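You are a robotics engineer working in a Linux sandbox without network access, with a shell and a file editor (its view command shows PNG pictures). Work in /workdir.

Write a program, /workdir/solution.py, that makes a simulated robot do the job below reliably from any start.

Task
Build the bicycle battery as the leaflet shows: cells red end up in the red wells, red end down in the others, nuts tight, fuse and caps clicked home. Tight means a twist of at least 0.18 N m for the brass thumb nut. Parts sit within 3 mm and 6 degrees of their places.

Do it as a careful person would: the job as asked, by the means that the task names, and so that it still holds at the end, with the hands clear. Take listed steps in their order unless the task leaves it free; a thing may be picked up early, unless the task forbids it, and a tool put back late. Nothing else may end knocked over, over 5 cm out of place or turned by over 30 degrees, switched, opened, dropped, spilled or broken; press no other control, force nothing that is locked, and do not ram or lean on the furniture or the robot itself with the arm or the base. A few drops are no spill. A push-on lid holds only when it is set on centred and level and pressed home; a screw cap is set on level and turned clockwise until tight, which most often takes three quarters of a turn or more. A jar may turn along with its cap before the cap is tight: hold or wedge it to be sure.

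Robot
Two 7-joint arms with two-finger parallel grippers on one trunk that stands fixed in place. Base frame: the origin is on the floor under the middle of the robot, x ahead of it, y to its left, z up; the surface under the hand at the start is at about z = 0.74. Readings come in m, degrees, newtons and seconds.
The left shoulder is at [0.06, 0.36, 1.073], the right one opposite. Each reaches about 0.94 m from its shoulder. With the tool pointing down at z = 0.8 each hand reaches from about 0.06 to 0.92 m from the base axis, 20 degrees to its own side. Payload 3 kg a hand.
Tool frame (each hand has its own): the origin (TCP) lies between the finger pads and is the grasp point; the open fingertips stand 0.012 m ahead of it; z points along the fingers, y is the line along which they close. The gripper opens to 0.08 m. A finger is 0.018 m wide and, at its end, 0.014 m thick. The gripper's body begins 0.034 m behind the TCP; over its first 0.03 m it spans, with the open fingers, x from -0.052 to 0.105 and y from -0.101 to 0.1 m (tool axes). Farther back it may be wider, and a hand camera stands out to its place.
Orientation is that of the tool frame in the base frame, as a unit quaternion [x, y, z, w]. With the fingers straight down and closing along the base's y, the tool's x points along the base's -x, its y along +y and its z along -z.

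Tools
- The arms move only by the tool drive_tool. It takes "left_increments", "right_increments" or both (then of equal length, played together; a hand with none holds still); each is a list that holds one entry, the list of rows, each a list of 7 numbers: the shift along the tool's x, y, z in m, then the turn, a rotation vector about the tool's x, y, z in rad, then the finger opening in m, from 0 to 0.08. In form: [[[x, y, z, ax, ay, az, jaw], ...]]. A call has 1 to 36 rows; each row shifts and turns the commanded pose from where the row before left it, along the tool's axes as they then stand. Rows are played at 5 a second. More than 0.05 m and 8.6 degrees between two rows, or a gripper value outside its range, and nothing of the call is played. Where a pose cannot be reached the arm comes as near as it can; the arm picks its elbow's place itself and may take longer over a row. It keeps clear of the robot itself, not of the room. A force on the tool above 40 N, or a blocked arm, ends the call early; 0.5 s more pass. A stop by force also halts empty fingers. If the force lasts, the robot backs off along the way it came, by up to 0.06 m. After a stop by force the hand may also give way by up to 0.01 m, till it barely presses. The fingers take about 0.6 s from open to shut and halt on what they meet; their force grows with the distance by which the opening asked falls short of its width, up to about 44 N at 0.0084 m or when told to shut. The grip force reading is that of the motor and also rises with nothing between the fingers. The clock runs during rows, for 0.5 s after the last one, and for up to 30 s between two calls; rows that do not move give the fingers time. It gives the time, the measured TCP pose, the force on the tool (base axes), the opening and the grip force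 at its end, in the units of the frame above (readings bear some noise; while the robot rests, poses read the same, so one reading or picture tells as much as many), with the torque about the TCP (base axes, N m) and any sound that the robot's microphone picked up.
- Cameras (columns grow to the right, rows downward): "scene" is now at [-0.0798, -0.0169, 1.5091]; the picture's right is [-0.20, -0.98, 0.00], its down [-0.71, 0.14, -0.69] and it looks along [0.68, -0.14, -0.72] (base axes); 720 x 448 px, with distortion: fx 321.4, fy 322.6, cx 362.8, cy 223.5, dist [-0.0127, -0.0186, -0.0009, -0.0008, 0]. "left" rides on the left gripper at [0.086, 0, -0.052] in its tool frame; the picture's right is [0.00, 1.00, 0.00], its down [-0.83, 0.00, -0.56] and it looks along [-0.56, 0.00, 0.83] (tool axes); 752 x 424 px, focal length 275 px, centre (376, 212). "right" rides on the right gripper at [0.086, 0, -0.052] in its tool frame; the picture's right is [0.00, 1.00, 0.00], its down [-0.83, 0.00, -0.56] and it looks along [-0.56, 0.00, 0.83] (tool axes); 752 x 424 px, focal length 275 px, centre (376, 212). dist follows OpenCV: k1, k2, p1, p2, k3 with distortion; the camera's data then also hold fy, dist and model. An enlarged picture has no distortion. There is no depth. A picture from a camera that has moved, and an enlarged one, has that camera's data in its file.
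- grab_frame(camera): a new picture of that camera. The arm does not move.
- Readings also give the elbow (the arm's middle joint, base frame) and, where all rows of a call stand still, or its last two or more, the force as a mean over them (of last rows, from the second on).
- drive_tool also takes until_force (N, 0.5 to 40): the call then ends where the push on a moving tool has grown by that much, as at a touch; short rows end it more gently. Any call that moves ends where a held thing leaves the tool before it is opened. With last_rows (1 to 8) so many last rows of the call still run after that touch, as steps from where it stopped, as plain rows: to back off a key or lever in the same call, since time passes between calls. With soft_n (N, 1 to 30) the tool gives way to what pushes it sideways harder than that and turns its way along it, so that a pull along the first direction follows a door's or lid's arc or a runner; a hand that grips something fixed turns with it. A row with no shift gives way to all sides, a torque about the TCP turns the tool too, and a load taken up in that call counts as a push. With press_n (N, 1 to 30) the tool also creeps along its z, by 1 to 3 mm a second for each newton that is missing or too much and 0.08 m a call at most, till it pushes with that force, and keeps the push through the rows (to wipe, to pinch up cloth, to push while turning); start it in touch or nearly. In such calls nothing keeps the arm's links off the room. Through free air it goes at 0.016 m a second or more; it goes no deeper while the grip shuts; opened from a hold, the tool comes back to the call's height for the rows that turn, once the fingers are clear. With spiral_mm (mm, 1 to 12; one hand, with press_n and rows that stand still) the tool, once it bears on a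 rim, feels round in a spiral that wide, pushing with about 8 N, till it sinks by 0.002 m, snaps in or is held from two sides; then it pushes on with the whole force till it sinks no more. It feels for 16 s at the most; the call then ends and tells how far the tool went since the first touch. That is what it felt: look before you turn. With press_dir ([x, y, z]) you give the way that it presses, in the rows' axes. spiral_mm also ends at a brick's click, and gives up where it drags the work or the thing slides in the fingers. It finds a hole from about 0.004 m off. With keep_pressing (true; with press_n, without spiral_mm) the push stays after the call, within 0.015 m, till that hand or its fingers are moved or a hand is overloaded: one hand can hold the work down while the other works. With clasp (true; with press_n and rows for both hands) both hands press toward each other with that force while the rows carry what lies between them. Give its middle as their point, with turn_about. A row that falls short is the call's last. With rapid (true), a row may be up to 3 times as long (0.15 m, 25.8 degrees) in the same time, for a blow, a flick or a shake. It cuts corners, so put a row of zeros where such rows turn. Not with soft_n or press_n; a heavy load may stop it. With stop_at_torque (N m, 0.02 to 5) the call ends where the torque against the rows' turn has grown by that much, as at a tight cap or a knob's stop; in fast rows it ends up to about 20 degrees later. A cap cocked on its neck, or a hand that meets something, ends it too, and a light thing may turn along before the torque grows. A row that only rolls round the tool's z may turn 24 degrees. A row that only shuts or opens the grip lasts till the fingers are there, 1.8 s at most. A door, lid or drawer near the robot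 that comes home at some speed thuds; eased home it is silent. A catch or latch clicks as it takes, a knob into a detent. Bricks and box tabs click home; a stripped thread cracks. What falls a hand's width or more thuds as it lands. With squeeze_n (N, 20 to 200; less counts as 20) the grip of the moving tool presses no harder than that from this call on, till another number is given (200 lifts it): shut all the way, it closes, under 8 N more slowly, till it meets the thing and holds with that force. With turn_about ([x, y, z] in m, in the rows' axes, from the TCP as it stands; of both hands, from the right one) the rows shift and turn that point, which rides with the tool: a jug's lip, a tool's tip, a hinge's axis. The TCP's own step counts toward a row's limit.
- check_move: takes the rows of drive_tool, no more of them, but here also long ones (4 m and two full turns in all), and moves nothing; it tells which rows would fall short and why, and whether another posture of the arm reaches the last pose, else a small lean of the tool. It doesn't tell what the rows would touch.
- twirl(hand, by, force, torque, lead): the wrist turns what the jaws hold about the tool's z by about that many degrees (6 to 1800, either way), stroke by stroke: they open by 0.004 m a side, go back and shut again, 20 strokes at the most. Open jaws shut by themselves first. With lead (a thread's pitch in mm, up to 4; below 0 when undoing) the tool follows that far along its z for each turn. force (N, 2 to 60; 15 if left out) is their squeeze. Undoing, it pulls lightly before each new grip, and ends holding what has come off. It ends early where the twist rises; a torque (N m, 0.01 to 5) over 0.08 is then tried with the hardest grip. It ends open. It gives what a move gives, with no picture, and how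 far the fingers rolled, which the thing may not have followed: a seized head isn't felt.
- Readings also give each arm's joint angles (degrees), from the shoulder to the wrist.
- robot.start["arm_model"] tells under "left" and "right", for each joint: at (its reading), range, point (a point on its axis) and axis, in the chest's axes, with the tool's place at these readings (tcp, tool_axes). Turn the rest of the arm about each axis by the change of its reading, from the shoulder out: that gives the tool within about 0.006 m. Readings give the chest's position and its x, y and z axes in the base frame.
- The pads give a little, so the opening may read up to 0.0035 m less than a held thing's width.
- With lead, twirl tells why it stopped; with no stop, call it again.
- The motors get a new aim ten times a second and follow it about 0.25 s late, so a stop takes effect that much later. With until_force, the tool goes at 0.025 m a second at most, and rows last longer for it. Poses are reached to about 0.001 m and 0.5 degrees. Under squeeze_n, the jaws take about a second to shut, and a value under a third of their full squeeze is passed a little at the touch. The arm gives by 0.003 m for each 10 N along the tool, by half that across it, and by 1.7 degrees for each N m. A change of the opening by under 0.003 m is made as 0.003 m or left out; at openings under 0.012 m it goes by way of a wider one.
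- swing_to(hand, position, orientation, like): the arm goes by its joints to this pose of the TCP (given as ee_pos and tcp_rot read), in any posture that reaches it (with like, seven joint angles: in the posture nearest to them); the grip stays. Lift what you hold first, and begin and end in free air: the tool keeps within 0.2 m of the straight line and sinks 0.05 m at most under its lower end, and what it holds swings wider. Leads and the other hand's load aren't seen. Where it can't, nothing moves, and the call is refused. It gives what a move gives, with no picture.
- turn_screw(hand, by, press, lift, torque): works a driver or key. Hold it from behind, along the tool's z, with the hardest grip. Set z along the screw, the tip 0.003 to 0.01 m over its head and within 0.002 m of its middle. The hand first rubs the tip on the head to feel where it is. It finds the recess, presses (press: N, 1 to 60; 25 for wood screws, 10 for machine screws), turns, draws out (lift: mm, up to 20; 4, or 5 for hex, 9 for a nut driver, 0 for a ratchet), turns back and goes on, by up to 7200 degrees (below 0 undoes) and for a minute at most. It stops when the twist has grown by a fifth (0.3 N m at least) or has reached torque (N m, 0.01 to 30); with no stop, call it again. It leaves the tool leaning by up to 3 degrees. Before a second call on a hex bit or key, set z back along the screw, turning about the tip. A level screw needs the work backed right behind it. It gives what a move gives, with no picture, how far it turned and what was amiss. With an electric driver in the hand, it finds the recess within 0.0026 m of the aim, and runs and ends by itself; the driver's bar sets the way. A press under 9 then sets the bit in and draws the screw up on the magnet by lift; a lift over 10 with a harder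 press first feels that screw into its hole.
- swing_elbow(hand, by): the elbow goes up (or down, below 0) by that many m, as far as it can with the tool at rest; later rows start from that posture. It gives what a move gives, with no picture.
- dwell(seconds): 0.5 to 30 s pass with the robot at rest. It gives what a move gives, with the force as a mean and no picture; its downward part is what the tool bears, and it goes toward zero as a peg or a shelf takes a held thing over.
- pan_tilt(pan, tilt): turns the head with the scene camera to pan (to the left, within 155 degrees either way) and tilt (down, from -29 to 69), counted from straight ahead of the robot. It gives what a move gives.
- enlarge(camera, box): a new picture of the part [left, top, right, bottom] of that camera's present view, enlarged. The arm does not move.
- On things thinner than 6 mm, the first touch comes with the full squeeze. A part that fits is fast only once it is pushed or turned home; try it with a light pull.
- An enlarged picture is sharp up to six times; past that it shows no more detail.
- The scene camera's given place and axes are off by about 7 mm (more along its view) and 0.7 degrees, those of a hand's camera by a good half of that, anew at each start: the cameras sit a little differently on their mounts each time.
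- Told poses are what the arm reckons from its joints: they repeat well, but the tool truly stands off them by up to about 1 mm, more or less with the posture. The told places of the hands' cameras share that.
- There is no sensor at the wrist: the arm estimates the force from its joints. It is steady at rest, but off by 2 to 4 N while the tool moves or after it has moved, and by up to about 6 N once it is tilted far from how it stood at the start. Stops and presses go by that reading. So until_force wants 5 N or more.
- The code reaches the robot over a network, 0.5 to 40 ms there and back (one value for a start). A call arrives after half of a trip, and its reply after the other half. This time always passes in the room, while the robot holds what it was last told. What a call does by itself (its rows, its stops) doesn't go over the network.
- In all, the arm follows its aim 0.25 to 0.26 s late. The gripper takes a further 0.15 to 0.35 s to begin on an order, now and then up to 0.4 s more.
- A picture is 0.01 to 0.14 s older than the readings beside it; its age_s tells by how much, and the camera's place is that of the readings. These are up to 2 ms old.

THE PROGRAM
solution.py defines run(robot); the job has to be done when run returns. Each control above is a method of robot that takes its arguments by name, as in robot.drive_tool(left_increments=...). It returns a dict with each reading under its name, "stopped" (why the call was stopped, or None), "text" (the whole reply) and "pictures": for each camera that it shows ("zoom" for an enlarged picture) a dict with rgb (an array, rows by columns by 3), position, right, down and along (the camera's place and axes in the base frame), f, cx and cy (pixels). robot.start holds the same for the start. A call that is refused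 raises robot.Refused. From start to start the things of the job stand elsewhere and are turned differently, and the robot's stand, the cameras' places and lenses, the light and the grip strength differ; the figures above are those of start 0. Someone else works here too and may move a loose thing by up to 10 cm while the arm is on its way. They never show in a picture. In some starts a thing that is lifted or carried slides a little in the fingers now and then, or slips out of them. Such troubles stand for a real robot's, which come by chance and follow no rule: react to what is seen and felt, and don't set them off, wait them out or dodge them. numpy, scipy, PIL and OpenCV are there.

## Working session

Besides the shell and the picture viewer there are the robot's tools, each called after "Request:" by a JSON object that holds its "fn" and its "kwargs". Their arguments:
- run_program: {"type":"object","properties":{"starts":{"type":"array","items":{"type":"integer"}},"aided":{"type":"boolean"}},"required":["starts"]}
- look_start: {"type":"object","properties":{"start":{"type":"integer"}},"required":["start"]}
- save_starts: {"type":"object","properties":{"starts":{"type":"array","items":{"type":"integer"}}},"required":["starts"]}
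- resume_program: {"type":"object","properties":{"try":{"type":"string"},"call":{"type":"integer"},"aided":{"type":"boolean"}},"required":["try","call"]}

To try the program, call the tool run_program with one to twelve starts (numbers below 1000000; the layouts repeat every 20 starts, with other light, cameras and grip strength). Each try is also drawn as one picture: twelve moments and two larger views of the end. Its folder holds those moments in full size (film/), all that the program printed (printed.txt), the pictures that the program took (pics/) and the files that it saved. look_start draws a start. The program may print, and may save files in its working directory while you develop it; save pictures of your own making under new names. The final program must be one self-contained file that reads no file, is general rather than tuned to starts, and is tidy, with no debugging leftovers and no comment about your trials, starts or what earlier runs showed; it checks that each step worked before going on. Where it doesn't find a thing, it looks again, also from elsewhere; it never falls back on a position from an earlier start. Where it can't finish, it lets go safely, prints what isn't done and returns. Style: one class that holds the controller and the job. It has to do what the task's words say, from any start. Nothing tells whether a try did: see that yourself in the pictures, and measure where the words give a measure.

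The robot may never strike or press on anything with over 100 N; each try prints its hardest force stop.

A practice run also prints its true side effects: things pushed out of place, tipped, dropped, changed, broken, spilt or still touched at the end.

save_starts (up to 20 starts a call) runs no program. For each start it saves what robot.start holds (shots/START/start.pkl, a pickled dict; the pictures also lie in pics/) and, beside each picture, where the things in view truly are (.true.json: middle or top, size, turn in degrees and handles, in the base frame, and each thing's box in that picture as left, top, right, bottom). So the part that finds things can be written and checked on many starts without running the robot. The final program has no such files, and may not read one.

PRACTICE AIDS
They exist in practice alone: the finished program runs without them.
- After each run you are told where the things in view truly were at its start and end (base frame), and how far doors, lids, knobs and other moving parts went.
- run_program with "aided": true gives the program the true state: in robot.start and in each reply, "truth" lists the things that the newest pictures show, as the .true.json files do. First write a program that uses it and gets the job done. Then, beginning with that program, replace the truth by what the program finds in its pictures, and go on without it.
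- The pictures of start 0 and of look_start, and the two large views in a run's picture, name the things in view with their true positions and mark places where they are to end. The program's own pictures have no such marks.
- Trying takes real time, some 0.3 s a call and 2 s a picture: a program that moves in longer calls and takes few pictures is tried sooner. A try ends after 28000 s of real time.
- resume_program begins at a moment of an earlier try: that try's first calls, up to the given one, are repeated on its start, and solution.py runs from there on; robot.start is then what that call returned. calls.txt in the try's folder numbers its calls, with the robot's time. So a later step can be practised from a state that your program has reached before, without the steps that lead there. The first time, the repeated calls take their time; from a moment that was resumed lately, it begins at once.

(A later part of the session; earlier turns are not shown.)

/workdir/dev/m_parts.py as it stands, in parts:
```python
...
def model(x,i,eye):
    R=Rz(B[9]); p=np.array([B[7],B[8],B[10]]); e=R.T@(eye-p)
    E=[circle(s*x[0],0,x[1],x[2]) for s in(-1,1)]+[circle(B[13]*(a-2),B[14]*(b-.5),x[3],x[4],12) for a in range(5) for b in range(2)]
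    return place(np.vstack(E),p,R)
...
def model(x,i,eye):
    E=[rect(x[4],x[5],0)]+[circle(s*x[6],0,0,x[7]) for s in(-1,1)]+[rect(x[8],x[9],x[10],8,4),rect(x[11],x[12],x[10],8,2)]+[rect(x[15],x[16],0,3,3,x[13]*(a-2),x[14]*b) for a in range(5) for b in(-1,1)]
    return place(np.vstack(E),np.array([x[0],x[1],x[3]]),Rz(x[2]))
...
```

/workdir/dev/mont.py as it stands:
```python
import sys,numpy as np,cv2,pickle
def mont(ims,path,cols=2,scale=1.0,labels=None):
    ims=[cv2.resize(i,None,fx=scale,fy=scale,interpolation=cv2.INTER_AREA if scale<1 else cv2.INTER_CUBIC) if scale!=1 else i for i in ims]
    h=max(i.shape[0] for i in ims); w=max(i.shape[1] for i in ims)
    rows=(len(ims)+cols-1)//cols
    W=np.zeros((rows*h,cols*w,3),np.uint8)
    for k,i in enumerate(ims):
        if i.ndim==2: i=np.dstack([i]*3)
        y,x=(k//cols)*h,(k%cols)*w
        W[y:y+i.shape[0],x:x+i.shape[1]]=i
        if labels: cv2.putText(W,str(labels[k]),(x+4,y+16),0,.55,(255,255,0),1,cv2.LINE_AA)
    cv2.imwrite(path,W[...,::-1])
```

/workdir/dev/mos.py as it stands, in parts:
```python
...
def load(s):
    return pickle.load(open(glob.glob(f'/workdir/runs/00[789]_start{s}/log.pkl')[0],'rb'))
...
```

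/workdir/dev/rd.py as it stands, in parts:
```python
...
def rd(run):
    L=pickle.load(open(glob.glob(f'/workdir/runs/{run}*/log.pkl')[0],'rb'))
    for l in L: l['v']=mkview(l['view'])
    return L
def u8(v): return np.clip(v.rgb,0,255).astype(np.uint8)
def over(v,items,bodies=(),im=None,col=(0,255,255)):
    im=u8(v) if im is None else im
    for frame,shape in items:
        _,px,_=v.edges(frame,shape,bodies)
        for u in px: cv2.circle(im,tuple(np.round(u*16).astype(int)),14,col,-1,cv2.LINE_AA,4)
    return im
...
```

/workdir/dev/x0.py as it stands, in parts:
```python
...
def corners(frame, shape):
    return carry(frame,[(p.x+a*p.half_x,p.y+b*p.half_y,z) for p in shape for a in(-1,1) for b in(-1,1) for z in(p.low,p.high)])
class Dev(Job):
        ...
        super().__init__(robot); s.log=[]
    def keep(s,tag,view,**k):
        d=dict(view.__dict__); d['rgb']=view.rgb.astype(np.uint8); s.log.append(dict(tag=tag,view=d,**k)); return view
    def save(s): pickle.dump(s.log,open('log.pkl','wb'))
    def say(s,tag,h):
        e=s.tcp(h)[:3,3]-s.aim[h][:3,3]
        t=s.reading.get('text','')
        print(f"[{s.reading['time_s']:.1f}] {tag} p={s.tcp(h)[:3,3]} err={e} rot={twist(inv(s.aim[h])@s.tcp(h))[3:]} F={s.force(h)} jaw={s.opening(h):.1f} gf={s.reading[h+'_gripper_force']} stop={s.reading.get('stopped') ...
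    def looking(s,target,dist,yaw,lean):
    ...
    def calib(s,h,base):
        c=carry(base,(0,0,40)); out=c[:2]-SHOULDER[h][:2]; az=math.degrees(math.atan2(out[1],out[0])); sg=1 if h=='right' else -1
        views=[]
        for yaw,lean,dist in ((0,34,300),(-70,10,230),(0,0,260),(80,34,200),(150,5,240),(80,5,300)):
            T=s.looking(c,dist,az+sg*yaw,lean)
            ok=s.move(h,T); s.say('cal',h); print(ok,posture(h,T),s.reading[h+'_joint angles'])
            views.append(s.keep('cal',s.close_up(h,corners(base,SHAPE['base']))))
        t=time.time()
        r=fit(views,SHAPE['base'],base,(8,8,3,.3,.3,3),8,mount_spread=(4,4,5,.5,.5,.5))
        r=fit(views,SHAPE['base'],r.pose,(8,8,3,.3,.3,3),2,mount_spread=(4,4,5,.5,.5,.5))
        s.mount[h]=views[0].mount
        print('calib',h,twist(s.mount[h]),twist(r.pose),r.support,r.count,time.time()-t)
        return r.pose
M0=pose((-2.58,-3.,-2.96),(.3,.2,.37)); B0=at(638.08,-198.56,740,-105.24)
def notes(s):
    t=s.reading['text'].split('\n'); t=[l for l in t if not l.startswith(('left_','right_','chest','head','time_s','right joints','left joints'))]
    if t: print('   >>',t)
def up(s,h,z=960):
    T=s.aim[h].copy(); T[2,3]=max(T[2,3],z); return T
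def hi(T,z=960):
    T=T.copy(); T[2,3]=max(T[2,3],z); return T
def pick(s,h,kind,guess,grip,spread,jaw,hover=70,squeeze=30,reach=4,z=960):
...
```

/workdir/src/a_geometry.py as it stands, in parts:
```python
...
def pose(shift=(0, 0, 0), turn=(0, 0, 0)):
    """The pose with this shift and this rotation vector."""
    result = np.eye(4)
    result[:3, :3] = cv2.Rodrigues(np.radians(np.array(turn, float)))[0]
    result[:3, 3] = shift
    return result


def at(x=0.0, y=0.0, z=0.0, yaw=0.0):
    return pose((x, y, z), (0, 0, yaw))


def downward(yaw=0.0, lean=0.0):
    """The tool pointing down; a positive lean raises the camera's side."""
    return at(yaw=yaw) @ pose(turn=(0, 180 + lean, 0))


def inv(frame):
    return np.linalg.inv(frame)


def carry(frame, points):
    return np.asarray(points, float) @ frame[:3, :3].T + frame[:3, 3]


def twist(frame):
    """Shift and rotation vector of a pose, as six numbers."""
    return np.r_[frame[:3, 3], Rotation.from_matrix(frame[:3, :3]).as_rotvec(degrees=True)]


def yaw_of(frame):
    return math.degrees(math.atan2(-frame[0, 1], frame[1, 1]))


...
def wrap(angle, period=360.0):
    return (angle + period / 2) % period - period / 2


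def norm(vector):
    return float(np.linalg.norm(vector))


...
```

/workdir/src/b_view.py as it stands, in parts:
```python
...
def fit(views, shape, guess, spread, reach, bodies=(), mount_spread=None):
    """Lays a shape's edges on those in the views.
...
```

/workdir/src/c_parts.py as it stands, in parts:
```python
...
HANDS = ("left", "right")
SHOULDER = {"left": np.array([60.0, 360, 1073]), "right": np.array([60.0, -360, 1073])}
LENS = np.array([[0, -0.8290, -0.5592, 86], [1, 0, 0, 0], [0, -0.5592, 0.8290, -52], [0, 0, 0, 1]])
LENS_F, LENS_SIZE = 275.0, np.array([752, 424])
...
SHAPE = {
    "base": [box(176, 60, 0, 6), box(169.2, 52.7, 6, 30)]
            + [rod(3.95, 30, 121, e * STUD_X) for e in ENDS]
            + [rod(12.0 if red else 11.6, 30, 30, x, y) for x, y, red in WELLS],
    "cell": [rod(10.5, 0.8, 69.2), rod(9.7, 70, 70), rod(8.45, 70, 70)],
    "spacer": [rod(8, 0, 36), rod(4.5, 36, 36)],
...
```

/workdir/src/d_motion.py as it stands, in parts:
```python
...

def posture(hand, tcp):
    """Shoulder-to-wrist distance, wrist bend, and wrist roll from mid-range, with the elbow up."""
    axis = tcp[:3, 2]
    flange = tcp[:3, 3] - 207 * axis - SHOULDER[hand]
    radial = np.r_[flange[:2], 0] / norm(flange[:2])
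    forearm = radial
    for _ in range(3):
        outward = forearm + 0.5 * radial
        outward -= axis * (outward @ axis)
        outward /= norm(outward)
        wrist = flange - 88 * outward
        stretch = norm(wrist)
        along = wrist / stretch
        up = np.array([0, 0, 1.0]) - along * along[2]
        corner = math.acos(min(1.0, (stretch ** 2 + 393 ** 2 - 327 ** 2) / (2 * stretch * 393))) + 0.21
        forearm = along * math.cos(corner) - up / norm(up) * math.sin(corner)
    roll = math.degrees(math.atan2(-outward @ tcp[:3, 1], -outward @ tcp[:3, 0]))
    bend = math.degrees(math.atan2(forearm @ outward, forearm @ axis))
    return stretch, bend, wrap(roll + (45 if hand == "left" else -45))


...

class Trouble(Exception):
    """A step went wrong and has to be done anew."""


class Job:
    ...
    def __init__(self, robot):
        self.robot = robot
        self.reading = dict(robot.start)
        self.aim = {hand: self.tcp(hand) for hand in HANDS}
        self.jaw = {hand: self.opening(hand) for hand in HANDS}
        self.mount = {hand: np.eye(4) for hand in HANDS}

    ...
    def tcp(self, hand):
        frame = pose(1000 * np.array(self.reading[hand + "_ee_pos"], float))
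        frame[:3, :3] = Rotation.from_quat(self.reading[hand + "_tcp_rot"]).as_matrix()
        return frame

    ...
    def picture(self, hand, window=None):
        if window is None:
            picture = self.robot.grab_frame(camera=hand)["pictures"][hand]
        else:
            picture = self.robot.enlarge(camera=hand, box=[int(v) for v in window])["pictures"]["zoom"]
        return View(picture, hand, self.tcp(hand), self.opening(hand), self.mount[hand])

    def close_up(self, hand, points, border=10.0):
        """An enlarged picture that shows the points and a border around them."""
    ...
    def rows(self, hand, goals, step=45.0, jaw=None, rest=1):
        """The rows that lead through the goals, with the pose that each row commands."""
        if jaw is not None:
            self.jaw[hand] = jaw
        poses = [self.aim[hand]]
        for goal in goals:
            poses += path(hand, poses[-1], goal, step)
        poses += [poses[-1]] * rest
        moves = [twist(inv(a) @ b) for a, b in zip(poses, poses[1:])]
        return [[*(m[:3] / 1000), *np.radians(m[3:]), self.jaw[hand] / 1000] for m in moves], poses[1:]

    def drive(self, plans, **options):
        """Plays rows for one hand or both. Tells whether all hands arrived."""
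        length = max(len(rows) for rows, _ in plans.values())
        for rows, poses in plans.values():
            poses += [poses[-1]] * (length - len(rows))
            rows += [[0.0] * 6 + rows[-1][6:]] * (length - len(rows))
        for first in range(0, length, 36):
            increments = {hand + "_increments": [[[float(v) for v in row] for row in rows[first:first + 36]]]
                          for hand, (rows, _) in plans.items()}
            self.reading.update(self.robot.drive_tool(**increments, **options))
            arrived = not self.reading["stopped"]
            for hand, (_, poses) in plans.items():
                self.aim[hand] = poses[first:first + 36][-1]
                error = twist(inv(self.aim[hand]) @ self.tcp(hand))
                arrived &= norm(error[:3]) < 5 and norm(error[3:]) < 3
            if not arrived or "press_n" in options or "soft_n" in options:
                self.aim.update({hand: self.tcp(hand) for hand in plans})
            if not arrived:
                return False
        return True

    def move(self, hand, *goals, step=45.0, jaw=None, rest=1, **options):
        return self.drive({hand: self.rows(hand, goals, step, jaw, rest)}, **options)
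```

```bash
cd /workdir; cut -c1-210 runs/012_start0/printed.txt | sed 's/stop=None snd=None//' | head -100; python3 - <<'E'
exec(open('/workdir/dev/rd.py').read())
L=rd('012')
mont([over(l['v'],[(l['pose'],SHAPE[l['kind']])]) if 'pose' in l else u8(l['v']) for l in L[4:]],'v/a.png',labels=[l['tag'] for l in L[4:]],cols=3,scale=.75)
E
```

```text
[ 618.63 -269.96  862.  ]
(0, 60) touch 34.4 [-0.4 -1.4  0.5]
   >> ["stopped in row 6 (right hand): the force on the tool changed by as much as was asked; the commanded pose now lies on the row's line, as far along as the tool got"]
(28, 60) free 66.9 [-0.8 -1.2  0.2]
(0, 95) touch 35.0 [-0.2 -1.1  0.6]
   >> ["stopped in row 6 (right hand): the force on the tool changed by as much as was asked; the commanded pose now lies on the row's line, as far along as the tool got"]
(-38, 0) touch 45.2 [-0.3 -1.2 -0.6]
   >> ["stopped in row 10 (right hand): the force on the tool changed by as much as was asked; the commanded pose now lies on the row's line, as far along as the tool got"]
(-48, 0) touch 45.0 [ 0.  -1.4  1.1]
   >> ["stopped in row 10 (right hand): the force on the tool changed by as much as was asked; the commanded pose now lies on the row's line, as far along as the tool got"]
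(40, 0) free 67.1 [-0.5 -1.   0.7]
(50, 0) free 67.4 [-0.4 -0.3  0.3]
(60, 0) touch 51.0 [ 0.3 -1.8  0.2]
   >> ["stopped in row 12 (right hand): the force on the tool changed by as much as was asked; the commanded pose now lies on the row's line, as far along as the tool got"]
(70, 0) touch 49.1 [-0.9 -0.9  2.1]
   >> ["stopped in row 11 (right hand): the force on the tool changed by as much as was asked; the commanded pose now lies on the row's line, as far along as the tool got"]
(80, 0) touch 48.9 [-0.7  0.   1.3]
   >> ["stopped in row 11 (right hand): the force on the tool changed by as much as was asked; the commanded pose now lies on the row's line, as far along as the tool got"]
(90, 0) touch 48.1 [-0.7 -0.7  0.5]
   >> ["stopped in row 11 (right hand): the force on the tool changed by as much as was asked; the commanded pose now lies on the row's line, as far along as the tool got"]
(100, 0) touch 47.4 [ 0.1 -0.1  0.5]
   >> ["stopped in row 11 (right hand): the force on the tool changed by as much as was asked; the commanded pose now lies on the row's line, as far along as the tool got"]
(80, 18) touch 48.8 [-0.7 -1.2  1.4]
   >> ["stopped in row 12 (right hand): the force on the tool changed by as much as was asked; the commanded pose now lies on the row's line, as far along as the tool got"]
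[74.9] hover spacer p=[ 448.8 -153.5  848.8] err=[-0.2  0.5 -0.2] rot=[ 0.17  0.38 -0.04] F=[-0.3 -1.2  1. ] jaw=36.0 gf=0.2 
  fit [ 0.08 -0.47  0.37 -0.01  0.01  0.  ] (0.9513888888888888, 144)
[77.5] down p=[ 449.1 -154.5  779.6] err=[ 0.01 -0.04  0.23] rot=[0.16 0.37 0.08] F=[ 0.   0.2 -0.7] jaw=36.0 gf=0.1 
[79.0] shut p=[ 449.1 -154.5  779.6] err=[ 0.01 -0.04  0.23] rot=[0.16 0.37 0.08] F=[ 0.1  0.2 -0.5] jaw=14.4 gf=28.0 
[81.6] lifted p=[ 449.7 -154.   959.6] err=[ 0.61  0.46 -0.4 ] rot=[0.16 0.37 0.08] F=[-0.6 -0.1 -0.5] jaw=14.4 gf=27.2 
  slip [ 0.15 -0.79 -0.1  -0.3   0.03 -0.  ] (0.9587628865979382, 97)
[83.6] peek p=[ 618.9 -269.6  934.2] err=[ 0.43 -0.18 -0.14] rot=[0.13 0.35 0.23] F=[ 0.4 -0.4  0.4] jaw=14.4 gf=28.1 
  base [-0.66  0.45 -0.49  0.08  0.04 -0.01] (0.95, 520)
[84.8] above p=[ 618.8 -269.5  904.1] err=[-0.16 -0.58 -0.69] rot=[0.12 0.44 0.22] F=[ 0.8  0.5 -0.4] jaw=14.4 gf=27.9 
[88.5] in p=[ 619.2 -268.6  830.8] err=[ 0.24  0.32 -0.99] rot=[0.12 0.44 0.22] F=[-0.5 -1.1  1.6] jaw=14.4 gf=27.8 
[94.9] hover spacer p=[600.2 142.1 846.8] err=[ 1.2  0.1 -2.2] rot=[0.05 0.36 0.19] F=[ 0.2 -0.3 -0.3] jaw=36.2 gf=0.1 
  fit [-0.24  0.45  0.43 -0.02  0.02 -0.  ] (0.9793103448275862, 145)
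[97.4] down p=[599.2 142.4 777.2] err=[ 0.43 -0.07 -2.23] rot=[ 0.02  0.44 -0.04] F=[-0.7  0.2  1.3] jaw=36.2 gf=0.0 
[98.9] shut p=[599.2 142.5 777.2] err=[ 0.43  0.03 -2.23] rot=[ 0.02  0.44 -0.04] F=[-0.6  0.2  1.3] jaw=15.1 gf=26.2 
[101.5] lifted p=[600.4 142.7 958.1] err=[ 1.63  0.23 -1.9 ] rot=[ 0.04  0.33 -0.04] F=[-0.5 -0.7  0.4] jaw=15.1 gf=26.4 
  slip [ 0.1  -0.7  -0.13  0.25  0.4  -0.  ] (0.9787234042553191, 94)
[103.8] peek p=[ 659.  -125.6  930.3] err=[ 0.86  0.18 -1.17] rot=[0.11 0.37 0.08] F=[-0.3  0.7  1.1] jaw=15.1 gf=26.5 
  base [ 0.44 -0.27  0.37  0.04 -0.07  0.06] (0.9340659340659341, 455)
[105.0] above p=[ 658.2 -125.6  901.5] err=[ 0.55  0.42 -1.25] rot=[0.03 0.36 0.15] F=[-1.1 -0.4  0.3] jaw=15.1 gf=26.6 
[108.8] in p=[ 657.9 -126.9  828. ] err=[ 0.25 -0.88 -1.75] rot=[-0.11  0.46  0.15] F=[-0.5  0.   0. ] jaw=15.1 gf=26.3 
[115.1] hover holder p=[ 469.5 -425.8  855.9] err=[-1.44 -0.28 -0.43] rot=[0.48 0.14 0.21] F=[ 0.  -1.9 -0.5] jaw=70.3 gf=0.0 
  fit [ 0.57  0.22  0.74 -1.03  0.12  0.08] (0.8308605341246291, 337)
[118.0] down p=[ 470.5 -425.7  767. ] err=[-1.01 -0.52 -0.16] rot=[0.28 0.27 0.24] F=[-0.7 -0.9 -0.5] jaw=70.3 gf=0.1 
[119.9] shut p=[ 470.5 -425.6  766.9] err=[-1.01 -0.42 -0.26] rot=[0.28 0.27 0.24] F=[-0.7 -1.1 -0.4] jaw=51.6 gf=30.2 
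[122.6] lifted p=[ 471.1 -425.4  959.5] err=[-0.41 -0.22 -0.5 ] rot=[0.28 0.27 0.24] F=[-1.7 -0.5  0.3] jaw=51.6 gf=28.8 
  slip [-0.42 -0.97 -0.35  0.45 -0.13 -0.19] (0.9511400651465798, 307)
[126.1] peek p=[ 705.4 -218.1  901.7] err=[ 0.39 -1.2  -2.04] rot=[-0.23  0.32  0.29] F=[-0.1  0.1 -0.4] jaw=51.6 gf=29.1 
  base [ 0.07 -0.02  0.07 -0.04 -0.01  0.07] (0.9532710280373832, 107)
[128.3] above p=[ 637.6 -199.6  877.7] err=[-0.03 -0.89 -1.97] rot=[-0.2   0.31  0.36] F=[ 0.4 -1.7  0.3] jaw=51.6 gf=29.4 
[131.4] in p=[ 637.4 -199.2  821.5] err=[-0.23 -0.49 -2.17] rot=[-0.2   0.31  0.36] F=[-0.9 -1.   0. ] jaw=51.6 gf=29.7 
[137.0] hover board p=[ 592.3 -454.3  859.2] err=[-0.7 -0.3 -1.3] rot=[0.04 0.32 0.29] F=[-0.9 -2.2  1.7] jaw=63.6 gf=0.1 
  fit [-0.32  0.19  0.32 -0.03 -0.01 -0.34] (0.9834983498349835, 303)
[139.7] down p=[ 591.5 -454.9  770.1] err=[-1.23 -0.64 -0.72] rot=[-0.15  0.35 -0.05] F=[-0.2 -1.   0.8] jaw=63.6 gf=0.0 
[141.8] shut p=[ 591.4 -454.9  770. ] err=[-1.33 -0.64 -0.82] rot=[-0.01  0.17 -0.05] F=[-0.3 -0.5  2. ] jaw=47.5 gf=26.7 
[144.4] lifted p=[ 592.1 -454.3  958.6] err=[-0.63 -0.04 -1.4 ] rot=[-0.17  0.19 -0.05] F=[-0.2 -0.7  0.2] jaw=47.5 gf=25.8 
  slip [ 0.52  1.04  0.11 -0.15 -0.19 -0.13] (0.9747292418772563, 277)
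[146.7] peek p=[ 705.  -218.3  900. ] err=[-0.24 -0.39 -2.63] rot=[-0.15  0.29  0.17] F=[-0.2 -0.1 -1. ] jaw=47.5 gf=27.0 
  base [ 0.84  0.05 -0.08 -0.02 -0.01 -0.24] (0.8222222222222222, 90)
[148.9] above p=[ 637.  -200.8  875.9] err=[-0.6  -0.26 -2.55] rot=[-0.13  0.29 -0.07] F=[ 0.3 -1.7  0.5] jaw=47.5 gf=25.6 
[151.7] in p=[ 637.2 -200.8  831.5] err=[-0.4  -0.26 -0.95] rot=[ 0.08  0.01 -0.07] F=[ 0.5 -1.2  4.1] jaw=47.5 gf=26.8 
[ 638.1  -199.27  739.87    0.     -0.08 -105.36]
```

View /workdir/v/a.png

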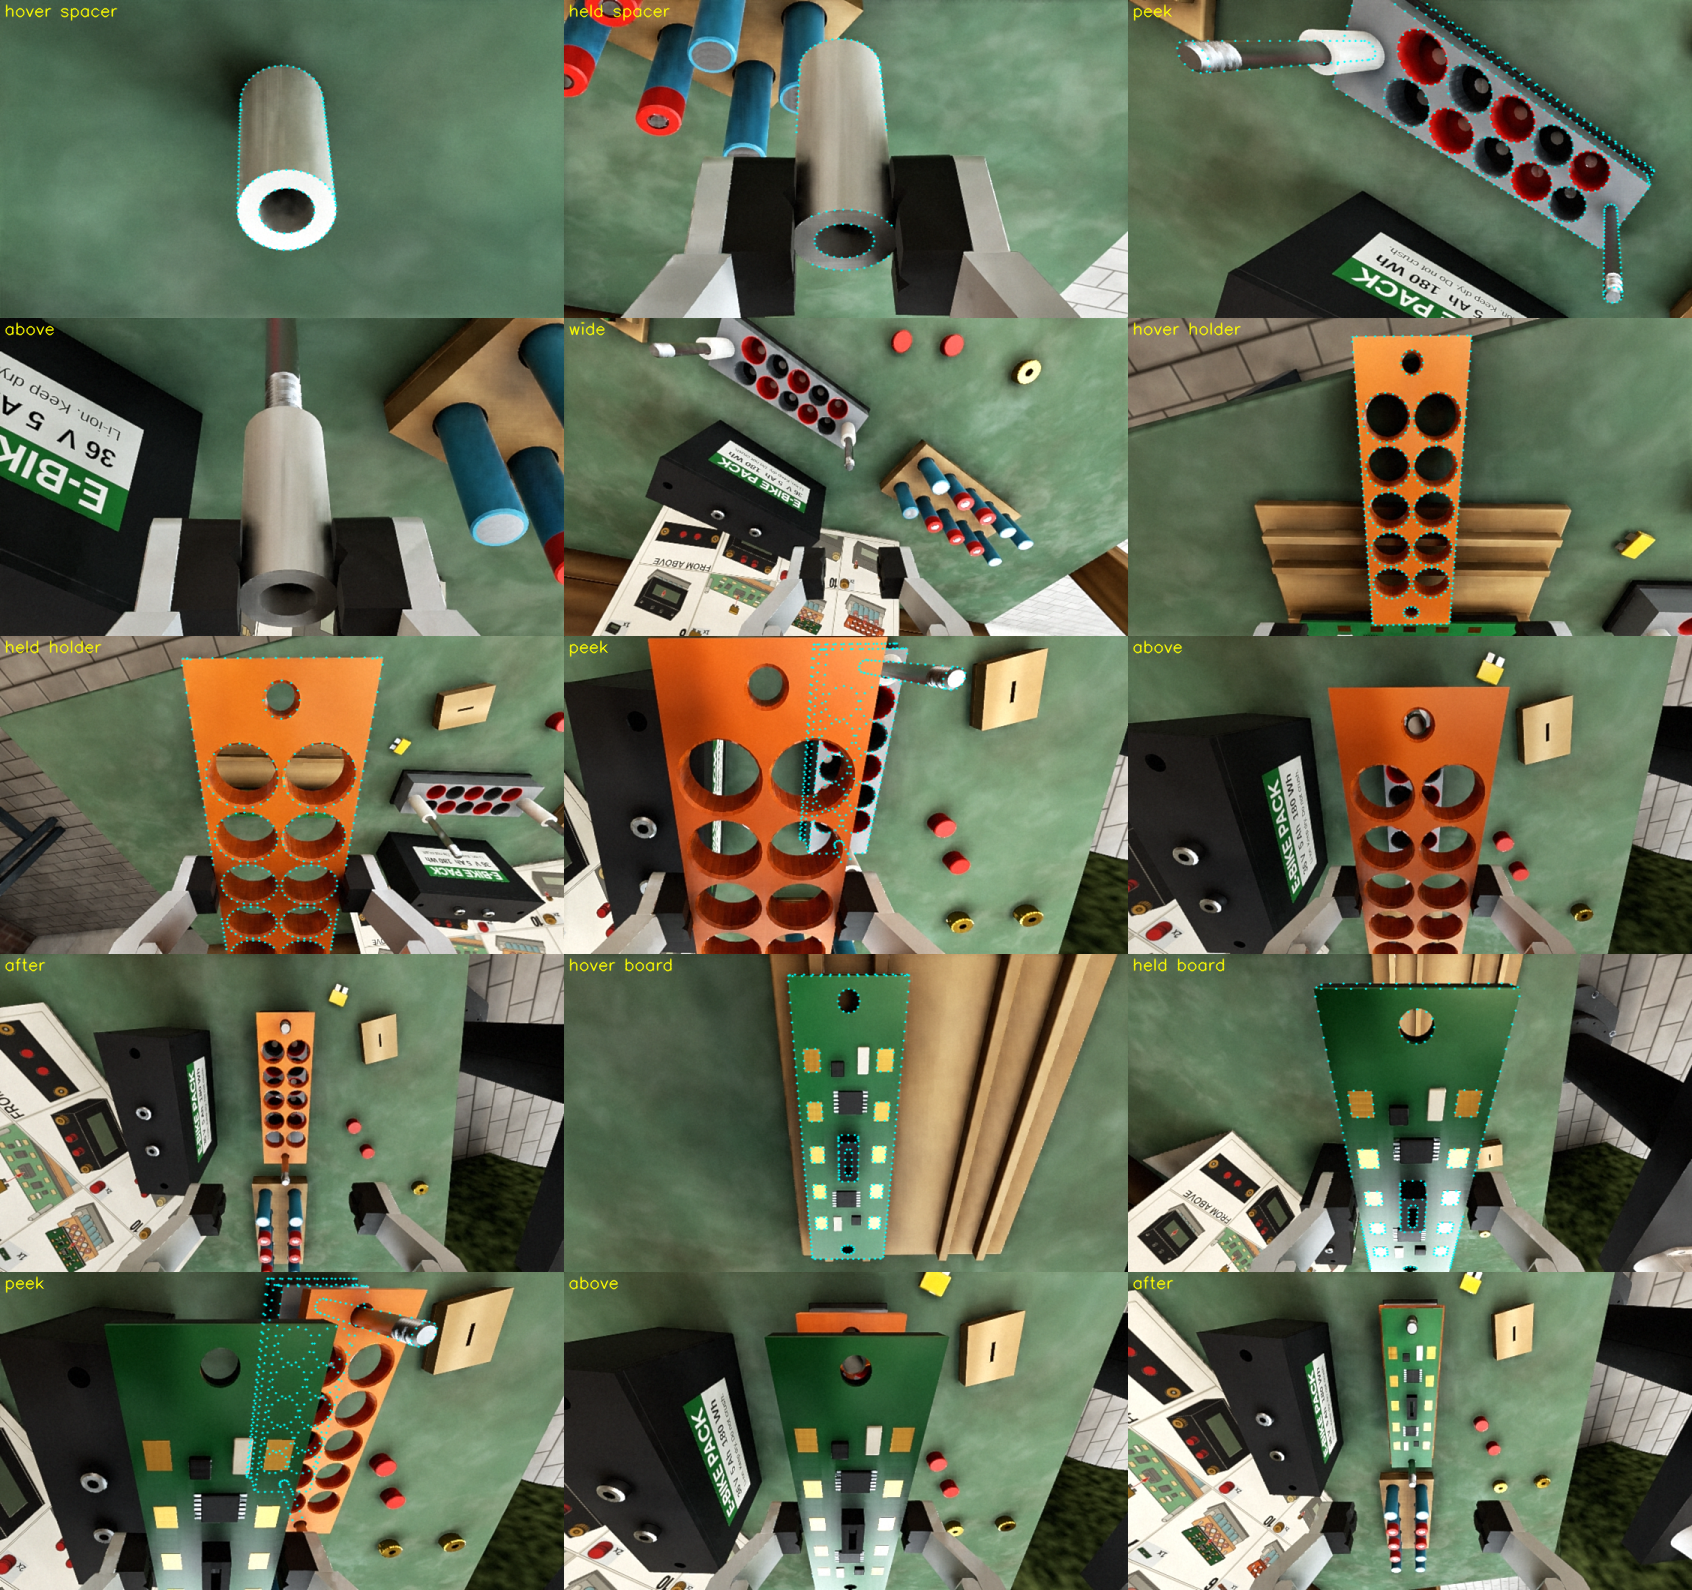

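```bash
cd /workdir; python3 - <<'E'
s=open('src/d_motion.py').read()
a=s.index('def posture'); b=s.index('class Trouble')
s=s[:a]+'''class Arm:
    """The kinematics of one arm, from the robot's own model of it."""

    def __init__(self, model, chest):
        self.rest = np.array(model["at"], float)
        self.limits = np.array(model["range"], float)
        self.points = carry(chest, 1000 * np.array(model["point"]))
        self.axes = np.array(model["axis"]) @ chest[:3, :3].T
        self.axes /= np.linalg.norm(self.axes, axis=1, keepdims=True)
        self.tool = pose(1000 * np.array(model["tcp"]))
        self.tool[:3, :3] = Rotation.from_matrix(np.array(model["tool_axes"]).T).as_matrix()
        self.tool = chest @ self.tool
        self.shoulder = self.points[0]
        self.senses = np.sign(self.axes[[0, 6], 2])

    def forward(self, joints):
        """For rows of joint angles: the tool's poses and the joints' points and axes."""
        turn, shift = np.tile(np.eye(3), (len(joints), 1, 1)), np.zeros((len(joints), 3))
        points, axes = [], []
        for point, axis, angle in zip(self.points, self.axes, (joints - self.rest).T):
            points.append(turn @ point + shift)
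            axes.append(turn @ axis)
            turn = turn @ Rotation.from_rotvec(angle[:, None] * axis, degrees=True).as_matrix()
            shift = points[-1] - turn @ point
        tools = np.tile(np.eye(4), (len(joints), 1, 1))
        tools[:, :3, :3], tools[:, :3, 3] = turn, shift
        return tools @ self.tool, np.stack(points, 1), np.stack(axes, 1)

    def bearing(self, tcp):
        return math.degrees(math.atan2(tcp[1, 3] - self.shoulder[1], tcp[0, 3] - self.shoulder[0]))

    def heading(self, tcp):
        """The tool's yaw, counted the way that the wrist can turn to it."""
        middle = self.bearing(tcp) + self.senses[1] * self.limits[6].mean()
        return middle + wrap(yaw_of(tcp) - middle)

    def solve(self, goals):
        """Easy postures for the goals, and by how many degrees each keeps off the joints' limits."""
        goals = np.array(goals)
        joints = np.array([[self.senses[0] * self.bearing(g), 25, 0, 105, 0, 45,
                            self.senses[1] * (self.heading(g) - self.bearing(g))] for g in goals])
        low, high = self.limits[:, 0].copy(), self.limits[:, 1]
        low[3] = 28
        for ease in [0.3] * 24 + [0] * 6:
            tools, points, axes = self.forward(joints)
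            turn = Rotation.from_matrix(goals[:, :3, :3] @ tools[:, :3, :3].transpose(0, 2, 1)).as_rotvec()
            miss = np.c_[(goals - tools)[:, :3, 3] / 300, turn]
            slope = np.concatenate([np.cross(axes, tools[:, None, :3, 3] - points) / 300, axes], 2)
            wish = np.maximum(low + 35 - joints, 0) - np.maximum(joints - high + 35, 0)
            wish = ease * np.radians(2 * wish - joints * (0, 0, 1, 0, 0.5, 0, 0))
            pull = np.linalg.solve(slope.transpose(0, 2, 1) @ slope + 0.003 * np.eye(6),
                                   (miss - np.einsum("nj,njk->nk", wish, slope))[..., None])
            step = np.degrees(wish + (slope @ pull)[..., 0])
            joints += step / np.maximum(np.abs(step).max(1, keepdims=True) / 20, 1)
            joints = np.clip(joints, low, high)
        room = np.minimum(joints - low, high - joints).min(1)
        return joints, np.where(np.linalg.norm(miss, axis=1) < 0.004, room, -1.0)

    def path(self, start, goal, step):
        """Poses from start to goal, a row apart."""
        first, last = self.heading(start), self.heading(goal)
        leaning = at(yaw=-first) @ start
        lean = twist(inv(leaning) @ at(yaw=-last) @ goal)[3:]
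        shift = goal[:3, 3] - start[:3, 3]
        count = max(1, math.ceil(max(norm(shift) / step, (abs(last - first) + norm(lean)) / 8.4)))
        poses = []
        for share in np.arange(1, count + 1) / count:
            poses.append(at(yaw=first + share * (last - first)) @ leaning @ pose(turn=share * lean))
            poses[-1][:3, 3] = start[:3, 3] + share * shift
        return poses


'''+s[b:]
s=s.replace('''        self.aim = {hand: self.tcp(hand) for hand in HANDS}
''','''        chest = pose(1000 * np.array(self.reading["chest position"]))
        self.arm = {hand: Arm(self.reading["arm_model"][hand], chest) for hand in HANDS}
''')
s=s.replace("poses = [self.aim[hand]]","poses = [self.tcp(hand)]").replace("path(hand, poses[-1], goal, step)","self.arm[hand].path(poses[-1], goal, step)")
a=s.index('            arrived = not self.reading["stopped"]'); b=s.index('        return True\n')
s=s[:a]+'''            for hand, (_, poses) in plans.items():
                error = twist(inv(poses[first:first + 36][-1]) @ self.tcp(hand))
                if self.reading["stopped"] or norm(error[:3]) > 10 or norm(error[3:]) > 4:
                    return False
'''+s[b:]
s+='''    def settle(self, hand, goal, within=0.3):
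        """Brings the tool to a pose close by as exactly as the arm can."""
        for _ in range(4):
            error = twist(inv(goal) @ self.tcp(hand))
            if norm(error[:2]) < within and abs(error[2]) < 1 and norm(error[3:]) < within:
                break
            self.move(hand, at(z=1.5) @ goal, goal)

    def swing(self, hand, goal):
        """Goes to a pose in free air by the joints, into an easy posture."""
        self.reading.update(self.robot.swing_to(
            hand=hand, position=(goal[:3, 3] / 1000).tolist(),
            orientation=Rotation.from_matrix(goal[:3, :3]).as_quat().tolist(),
            like=self.arm[hand].solve([goal])[0][0].tolist()))

'''
open('src/d_motion.py','w').write(s)
s=open('src/c_parts.py').read()
s=s.replace('''SHOULDER = {"left": np.array([60.0, 360, 1073]), "right": np.array([60.0, -360, 1073])}\n''','')
open('src/c_parts.py','w').write(s)
s=open('dev/x0.py').read()
s=s.replace("s.aim[h]","s.tcp(h)").replace("e=s.tcp(h)[:3,3]-s.tcp(h)[:3,3]","e=s.tcp(h)[:3,3]-s.goal[:3,3]").replace("inv(s.tcp(h))@s.tcp(h)","inv(s.goal)@s.tcp(h)")
s=s.replace("    def keep(","    def move(s,h,*g,**k):\n        s.goal=g[-1] if g else s.tcp(h); return super().move(h,*g,**k)\n    def keep(").replace("SHOULDER[h]","s.arm[h].shoulder").replace("posture(h,T),","")
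s=s.replace(" stop={s.reading.get('stopped')} snd={s.reading.get('sound')}","")
open('dev/x0.py','w').write(s)
E
python3 - <<'E'
exec(open('/workdir/dev/rd.py').read())
import time,json
st=pickle.load(open('shots/0/start.pkl','rb')); A={h:Arm(st['arm_model'][h],at(z=1073)) for h in HANDS}
print(A['right'].solve([at(673,-4,809)@downward(0),at(340,-360,753)@downward(90),at(855,-360,800)@downward(0),at(600,-360,760)@downward(0,45)]))
for s in range(20):
    try: T=[t for t in json.load(open(f'shots/{s}/pics/000_scene.true.json'))['things'] if t['name']=='battery base'][0]
    except Exception: continue
    b=at(T['centre'][0]*1000,T['centre'][1]*1000,850,T['yaw']); out=[]
    t=time.time()
    for h in HANDS:
        q,r=A[h].solve([b@downward(y,-45) for y in (90,-90)]); _,P,_=A[h].forward(q)
        out+=[f"{r[i]:3.0f} q3={q[i,2]:4.0f} q5={q[i,4]:4.0f} q6={q[i,5]:4.0f} w={P[i,4,2]:4.0f}" if r[i]>0 else '  -'+' '*31 for i in range(2)]
    print(f'{s:2d}',' | '.join(out))
print(time.time()-t)
E
```

```text
(array([[ 30.15,  47.51,   0.  ,  86.87,   0.  ,  45.61,  30.14],
       [ -0.02,  16.63,   0.01, 172.2 ,  -0.  ,  -8.84, -90.02],
       [  0.01,  70.59,  -0.01,  45.28,   0.01,  64.13,  -0.01],
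       [  0.01,  53.48,  -0.  ,  83.82,  -0.  ,  87.7 ,  -0.01]]), array([51.49,  1.8 , 17.28, 45.52]))
 0  38 q3= -35 q5= -17 q6=   5 w= 967 |   -                                |  15 q3= -46 q5=  19 q6= -18 w= 947 |  44 q3=   5 q5=  14 q6=  97 w=1054
 1  40 q3=  15 q5=  34 q6=  68 w=1025 |   9 q3= -33 q5= -18 q6=  63 w=1018 |  16 q3=   8 q5= -19 q6=  99 w=1057 |   8 q3=  36 q5= -24 q6= -25 w= 939
 2  22 q3= -45 q5= -20 q6=  30 w=1004 |  21 q3=  12 q5=  25 q6=  92 w=1036 |   -                                |  33 q3=   2 q5=   2 q6=  94 w=1058
 3  10 q3= -12 q5=  10 q6= -23 w= 934 |   -                                |  29 q3= -39 q5= -27 q6=  22 w= 997 |   -                               
 4  15 q3=  12 q5=  -7 q6= -18 w= 935 |   -                                |  20 q3= -54 q5= -12 q6=  29 w=1006 |  52 q3=  11 q5=  32 q6=  75 w=1040
 6   -                                |  52 q3=  20 q5=  44 q6=  46 w=1021 |  48 q3=  40 q5=  52 q6=  15 w=1016 |   -                               
 7  51 q3=  32 q5=  84 q6=  20 w=1038 |   -                                |   -                                |  52 q3=  16 q5=  71 q6=  36 w=1037
 8  33 q3= -42 q5= -11 q6=  -0 w= 967 |   -                                |  31 q3= -35 q5=  -6 q6=  -2 w= 955 |   -                               
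 9   -                                |  29 q3= -47 q5=  -4 q6=  -4 w= 965 |  18 q3=   6 q5=  13 q6= 109 w=1052 |  20 q3= -46 q5=  14 q6= -13 w= 949
10  47 q3=   7 q5=  21 q6=  91 w=1049 |  33 q3= -58 q5=  -2 q6=  -0 w= 978 |  35 q3=   4 q5=  12 q6= 102 w=1055 |  12 q3= -38 q5=  22 q6= -21 w= 940
11   -                                |  37 q3= -27 q5= -33 q6=  22 w= 988 |   -                                |  16 q3= -22 q5=  12 q6= -17 w= 936
12   -                                |  13 q3=  -3 q5=   2 q6= -20 w= 934 |  61 q3=   9 q5=  31 q6=  74 w=1046 |  28 q3= -62 q5=  -3 q6=  17 w= 997
14  26 q3=  62 q5=  14 q6=  -7 w= 987 |   7 q3=  10 q5= -29 q6=  92 w=1054 |   0 q3= -67 q5=  21 q6=  71 w=1026 |  29 q3=   5 q5=  95 q6=  37 w=1048
16  19 q3= -35 q5=  12 q6= -14 w= 942 |   -                                |  35 q3= -49 q5= -14 q6=   2 w= 979 |   -                               
18  39 q3=  31 q5=  23 q6=  10 w= 972 |   -                                |   9 q3= -44 q5= -13 q6=  51 w=1017 |  54 q3=  14 q5=  38 q6=  63 w=1033
19  41 q3=   6 q5=  17 q6=  97 w=1052 |  23 q3= -53 q5=  11 q6= -10 w= 958 |  48 q3=   5 q5=  17 q6=  94 w=1053 |  21 q3= -53 q5=  13 q6= -12 w= 957
0.014946222305297852
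```

```bash
cd /workdir; cat >> dev/x0.py <<'E'
def flat(x,y,phi): return at(x,y,742.6,phi-90)@pose(turn=(90,0,0))@at(z=-12.8)
def mkdev(robot):
    if 'arm_model' not in robot.start: print('no arm model in start',list(robot.start))
    return Dev(robot)
E
cat > dev/x4.py <<'E'
def run(robot):
    s=mkdev(robot); h='right'; s.mount[h]=M0; base=at(638.1,-199,740,-105.3)
    F=flat(549,-280,-125); grip=inv(F)@at(549,-280,753)@downward(55)
    # turn the fuse at a free spot
    s.move(h,up(s,h,1000)); t=s.reading['time_s']; s.swing(h,at(500,-300,1000)@downward(0)); print('swing',s.reading['time_s']-t,s.reading['right_joint angles']); notes(s)
    grip=inv(F)@at(549,-280,753)@downward(-125+180-90+90)
    held=pick(s,h,'fuse',F,grip,(3,.3,3,.2,4,.2),36)
    F=flat(440,-330,180)@at(); F=flat(450,-310,180)
    G=F@inv(held); s.move(h,hi(G),at(z=10)@G); s.move(h,at(z=.5)@G,step=3); s.say('set',h); s.move(h,jaw=36,rest=2); s.move(h,up(s,h,900))
    s.save()
E
python3 - <<'E'
exec(open('/workdir/dev/rd.py').read())
E
grep -n "" runs/012_start0/calls.txt | tail -2
```

```text
89:89 154.3 s drive_tool
90:90 154.3 s grab_frame
```

```bash
cd /workdir; cat > dev/x4.py <<'E'
def run(robot):
    s=mkdev(robot); h='right'; s.mount[h]=M0; base=at(638.1,-199,740,-105.3); FS=SHAPE['fuse']
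    F=flat(549,-280,-125); grip=inv(F)@at(549,-280,753)@downward(55)
    s.move(h,up(s,h,1000)); t=s.reading['time_s']; s.swing(h,at(500,-300,1000)@downward(0)); print('swing',s.reading['time_s']-t,s.reading['right_joint angles']); notes(s)
    held=pick(s,h,'fuse',F,grip,(3,.3,3,.2,4,.2),36)
    F=flat(430,-70,180)
    G=F@inv(held); s.move(h,hi(G),at(z=10)@G); s.move(h,at(z=.5)@G,step=3); s.say('set',h); s.move(h,jaw=36,rest=2); s.move(h,up(s,h,900))
    grip=inv(F)@at(430+1.5+2.1,-70,740+14.85+.5)@downward(0,45)
    held=pick(s,h,'fuse',F,grip,(3,.3,3,.2,4,.2),36,z=900)
    print('held',twist(inv(held)),'planned',twist(grip))
    board=base@at(z=78)
    best=max((s.arm[h].solve([board@at(z=30,yaw=y)@inv(held)])[1][0],y) for y in(0,180)); print(best); y=180
    opts=[(s.arm[h].solve([board@at(z=30,yaw=y)@inv(held)]),y,(board@at(z=30,yaw=y)@inv(held)@LENS)[:3,3]) for y in(0,180)]; print(opts)
    y=min(opts,key=lambda o:o[2][0])[1]
    G=board@at(z=9.4,yaw=y)@inv(held)
    s.move(h,up(s,h,1020)); t=s.reading['time_s']; s.swing(h,at(z=170)@G); print('swing',s.reading['time_s']-t,s.reading['right_joint angles']); notes(s)
    for dz in (70,25):
        s.move(h,at(z=dz)@G,step=25); s.say('peek',h)
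        v=s.keep('peek',s.picture(h),kind='board')
        r=fit([v],SHAPE['board'],board,(2,2,.5,.2,.2,1),2,bodies=[(v.tcp@held,FS)]); print('  board',twist(inv(board)@r.pose),r[1:]); s.log[-1]['pose']=r.pose
        v=s.keep('held',s.close_up(h,np.r_[corners(v.tcp@held,FS),corners(board,SHAPE['board'][1:2])],6),kind='fuse')
        q=fit([v],FS,v.tcp@held,(1,1,1,2,2,2),1.5); print('  slip',twist(inv(held)@inv(v.tcp)@q.pose),q[1:]); s.log[-1]['pose']=q.pose
        if dz==70: board=r.pose; G=board@at(z=9.4,yaw=y)@inv(held)
    s.move(h,at(z=9)@G,step=5); s.settle(h,at(z=9)@G); s.say('above',h); s.keep('above',s.close_up(h,corners(board@at(z=9),FS),8))
    for dz in (5,3,1.5,0,-1.5):
        ok=s.move(h,at(z=dz)@G,step=1,until_force=6); s.say('in %g'%dz,h); notes(s); s.keep('in',s.close_up(h,corners(board@at(z=9),FS),8))
        if not ok: break
    s.move(h,jaw=30,rest=2); notes(s); s.keep('open',s.close_up(h,corners(board@at(z=9),FS),8))
    s.move(h,at(z=170)@G)
    s.swing(h,board@at(z=170)@downward(180))
    s.move(h,board@at(z=80)@downward(180),jaw=0); s.keep('look',s.close_up(h,corners(board@at(z=9),FS),8))
    P=board@at(z=9.4+19+12)@downward(180)
    s.move(h,at(z=8)@P,step=15); s.say('pre',h)
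    ok=s.move(h,at(z=-8)@P,step=1,until_force=8); s.say('touch',h); notes(s)
    ok=s.move(h,at(z=-14)@P,step=1,until_force=22); s.say('press',h); notes(s)
    s.move(h,at(z=40)@P);  s.keep('look',s.close_up(h,corners(board@at(z=9),FS),8))
    s.move(h,at(z=100)@P)
    s.save()
E
./mk dev/x0.py dev/x4.py
```

```text
(no output)
```

Request:
{"fn": "resume_program", "kwargs": {"try": "012_start0", "call": 90}}

```text
start 0: the program ran to its end; ended at 217 s after 48 calls; force stops 0; side effects: none; picture: runs/013_start0/film.png
truly, at the start (base frame, m): battery base middle [0.638, -0.197, 0.801], turned -105.0 degrees; lithium cell middle [0.685, 0.04, 0.78], turned -105.0 degrees; lithium cell middle [0.721, 0.173, 0.78], turned -105.0 degrees; lithium cell middle [0.746, 0.071, 0.78], turned -105.0 degrees; lithium cell middle [0.709, 0.129, 0.78], turned -105.0 degrees; lithium cell middle [0.734, 0.027, 0.78], turned -105.0 degrees; lithium cell middle [0.769, 0.16, 0.78], turned -105.0 degrees; lithium cell middle [0.697, 0.084, 0.78], turned -105.0 degrees; lithium cell middle [0.722, -0.017, 0.78], turned -105.0 degrees; lithium cell middle [0.757, 0.116, 0.78], turned -105.0 degrees; lithium cell middle [0.673, -0.004, 0.78], turned -105.0 degrees; cell holder middle [0.473, -0.425, 0.759], turned -13.0 degrees; contact board middle [0.593, -0.453, 0.765], turned -104.0 degrees; battery cover middle [0.766, -0.216, 0.797], turned 70.0 degrees; spacer tube middle [0.599, 0.143, 0.758], turned -121.0 degrees; spacer tube middle [0.449, -0.153, 0.758], turned -1.0 degrees
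truly, at the end (base frame, m): battery base middle [0.638, -0.198, 0.801], turned -105.0 degrees; lithium cell middle [0.685, 0.04, 0.78], turned -105.0 degrees; lithium cell middle [0.721, 0.173, 0.78], turned -105.0 degrees; lithium cell middle [0.746, 0.071, 0.78], turned -105.0 degrees; lithium cell middle [0.709, 0.129, 0.78], turned -105.0 degrees; lithium cell middle [0.734, 0.027, 0.78], turned -105.0 degrees; lithium cell middle [0.769, 0.16, 0.78], turned -105.0 degrees; lithium cell middle [0.697, 0.084, 0.78], turned -105.0 degrees; lithium cell middle [0.722, -0.017, 0.78], turned -105.0 degrees; lithium cell middle [0.757, 0.116, 0.78], turned -105.0 degrees; lithium cell middle [0.673, -0.004, 0.78], turned -105.0 degrees; cell holder middle [0.638, -0.199, 0.812], turned 75.0 degrees; contact board middle [0.638, -0.198, 0.826], turned -105.0 degrees; battery cover middle [0.771, -0.215, 0.797], turned 70.0 degrees; spacer tube middle [0.657, -0.127, 0.788], turned -131.0 degrees; spacer tube middle [0.619, -0.27, 0.788], turned -6.0 degrees
.3] rot=[-0. -0. -0.] F=[-1.3 -1.6 -0.2] jaw=17.8 gf=29.5
[185.4] lifted p=[432.7 -72.  899.3] err=[-0.96 -1.   -0.7 ] rot=[-0.27 -0.05 -0.13] F=[-1.9 -1.1  0.2] jaw=17.8 gf=29.7
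  slip [-0.4  -0.99  0.7  -1.42 -0.13  0.73] (0.9794520547945206, 146)
held [  0.82  14.15  15.8  102.55 100.85 -41.07] planned [  0.    12.75  16.4  100.84 100.84 -41.77]
(np.float64(41.164392054325816), 0)
[((array([[   5.77,   52.54,    4.6 ,   69.16,   14.15,   98.53, -156.88]]), array([41.16])), 0, array([ 745.69, -230.94,  841.83])), ((array([[ 75.69,  42.53, -50.89, 137.25,  16.07, -14.58,  41.  ]]), array([18.42])), 180, array([ 530.51, -167.06,  841.83]))]
swing 3.5999999999999943 [15.4, 2.9, 0.8, 132.0, -75.0, 22.7, 98.4]
[192.3] peek p=[ 625.2 -194.   913.6] err=[0.53 0.48 0.4 ] rot=[-0.28 -0.02  0.08] F=[-0.9 -0.6  0.8] jaw=17.8 gf=29.4
  board [ 0.74  0.08 -0.08 -0.06  0.06 -0.32] (0.9333333333333333, 270)
  slip [ 0.34 -0.27 -0.93 -0.78  0.42 -0.05] (0.8055555555555556, 72)
[193.5] peek p=[ 624.2 -195.   867.7] err=[-0.39  0.17 -0.43] rot=[-0.1  -0.03  0.05] F=[-0.8  0.1  0.8] jaw=17.8 gf=28.9
  board [-0.11 -0.26  0.04  0.02 -0.02 -0.07] (0.8431372549019608, 306)
  slip [ 0.25 -0.68 -0.59 -2.52 -0.2  -0.02] (0.8292682926829268, 123)
[195.1] above p=[ 624.7 -195.2  852.4] err=[ 0.11 -0.03  0.27] rot=[-0.1  -0.03  0.05] F=[-1.4  0.7  1.1] jaw=17.8 gf=29.4
[196.8] in 5 p=[ 625.1 -194.8  849.9] err=[0.51 0.37 1.77] rot=[ 0.21 -0.32 -0.32] F=[-0.7  0.6  5.5] jaw=17.8 gf=29.4
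[198.3] in 3 p=[ 624.8 -195.2  848.6] err=[ 0.21 -0.03  2.47] rot=[ 0.09 -0.17 -0.03] F=[-1.2  1.2  2. ] jaw=17.8 gf=29.0
   >> ["stopped in row 5 (right hand): the force on the tool changed by as much as was asked; the commanded pose now lies on the row's line, as far along as the tool got"]
[208.4] pre p=[ 637.6 -199.7  867.4] err=[-0.41  0.09  1.08] rot=[ 0.04 -0.1  -0.18] F=[ 0.7 -0.1 -0.7] jaw=0.0 gf=34.3
[210.7] touch p=[ 638.6 -200.   864.1] err=[ 0.59 -0.21 13.78] rot=[ 0.04 -0.1  -0.18] F=[ 1.  -1.1  1.2] jaw=0.0 gf=33.9
   >> ["stopped in row 9 (right hand): the force on the tool changed by as much as was asked; the commanded pose now lies on the row's line, as far along as the tool got"]
[214.8] press p=[ 638.8 -200.3  859.4] err=[ 0.79 -0.51 15.08] rot=[-0.28 -0.06  0.23] F=[0.5 0.1 2.7] jaw=0.0 gf=34.0
   >> ['heard: snap', "stopped in row 18 (right hand): the force on the tool changed by as much as was asked; the commanded pose now lies on the row's line, as far along as the tool got"]
```

```bash
cd /workdir; cut -c1-200 runs/013_start0/printed.txt | head -14; cat > dev/show.py <<'E'
exec(open('/workdir/dev/rd.py').read())
L=rd(sys.argv[1]); a,b=(int(sys.argv[2]),int(sys.argv[3])) if len(sys.argv)>2 else (0,99); L=L[a:b]
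mont([over(l['v'],[(l['pose'],SHAPE[l['kind']])]) if 'pose' in l else u8(l['v']) for l in L],'/workdir/v/a.png',labels=[l['tag'] for l in L],cols=3,scale=.7)
E
python3 dev/show.py 013
```

```text
swing 2.3000000000000114 [4.4, -12.2, 3.1, 143.6, 1.3, 48.7, 6.9]
[161.2] hover fuse p=[ 549.2 -280.2  823. ] err=[ 0.2 -0.2  0. ] rot=[ 0.51  0.26 -0.44] F=[-0.1  0.   0.8] jaw=36.5 gf=0.0
  fit [-0.89  0.    0.24  0.05  0.07  0.03] (0.8518518518518519, 189)
[164.1] down p=[ 550.2 -280.   752.9] err=[ 0.33  0.3  -0.09] rot=[-0.07 -0.11  0.14] F=[-1.  -0.7  1.7] jaw=36.5 gf=0.0
[165.8] shut p=[ 550.  -280.8  752.9] err=[-0.2 -0.8  0. ] rot=[-0.    0.   -0.51] F=[-0.5 -0.2  1.1] jaw=18.0 gf=28.9
[168.8] lifted p=[ 550.3 -279.6  960.8] err=[0.43 0.7  0.8 ] rot=[-0.03  0.3   0.14] F=[-0.6 -0.8 -0.7] jaw=18.0 gf=28.9
  slip [-0.96 -0.12  0.54  0.61  0.42  0.33] (0.9140625, 128)
[173.5] set p=[428.9 -70.4 753.9] err=[-0.12 -0.95  0.25] rot=[-0.03 -0.09 -0.05] F=[-1.1 -0.9 -0.1] jaw=18.0 gf=29.1
[178.6] hover fuse p=[433.1 -70.2 825.5] err=[-0.5  -0.2   0.15] rot=[-0.19  0.28  0.17] F=[-1.2 -2.1  0.6] jaw=36.0 gf=0.1
  fit [-1.03  0.04  0.07 -0.03  0.12 -0.03] (0.9096385542168675, 166)
[181.3] down p=[433.3 -70.8 756.5] err=[-0.36  0.2   1.1 ] rot=[-0.08 -0.2   0.32] F=[-1.3 -1.8  0.1] jaw=36.0 gf=0.1
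[183.0] shut p=[433.4 -70.8 756.2] err=[ 0.1  0.  -0.3] rot=[-0. -0. -0.] F=[-1.3 -1.6 -0.2] jaw=17.8 gf=29.5
[185.4] lifted p=[432.7 -72.  899.3] err=[-0.96 -1.   -0.7 ] rot=[-0.27 -0.05 -0.13] F=[-1.9 -1.1  0.2] jaw=17.8 gf=29.7
  slip [-0.4  -0.99  0.7  -1.42 -0.13  0.73] (0.9794520547945206, 146)
```

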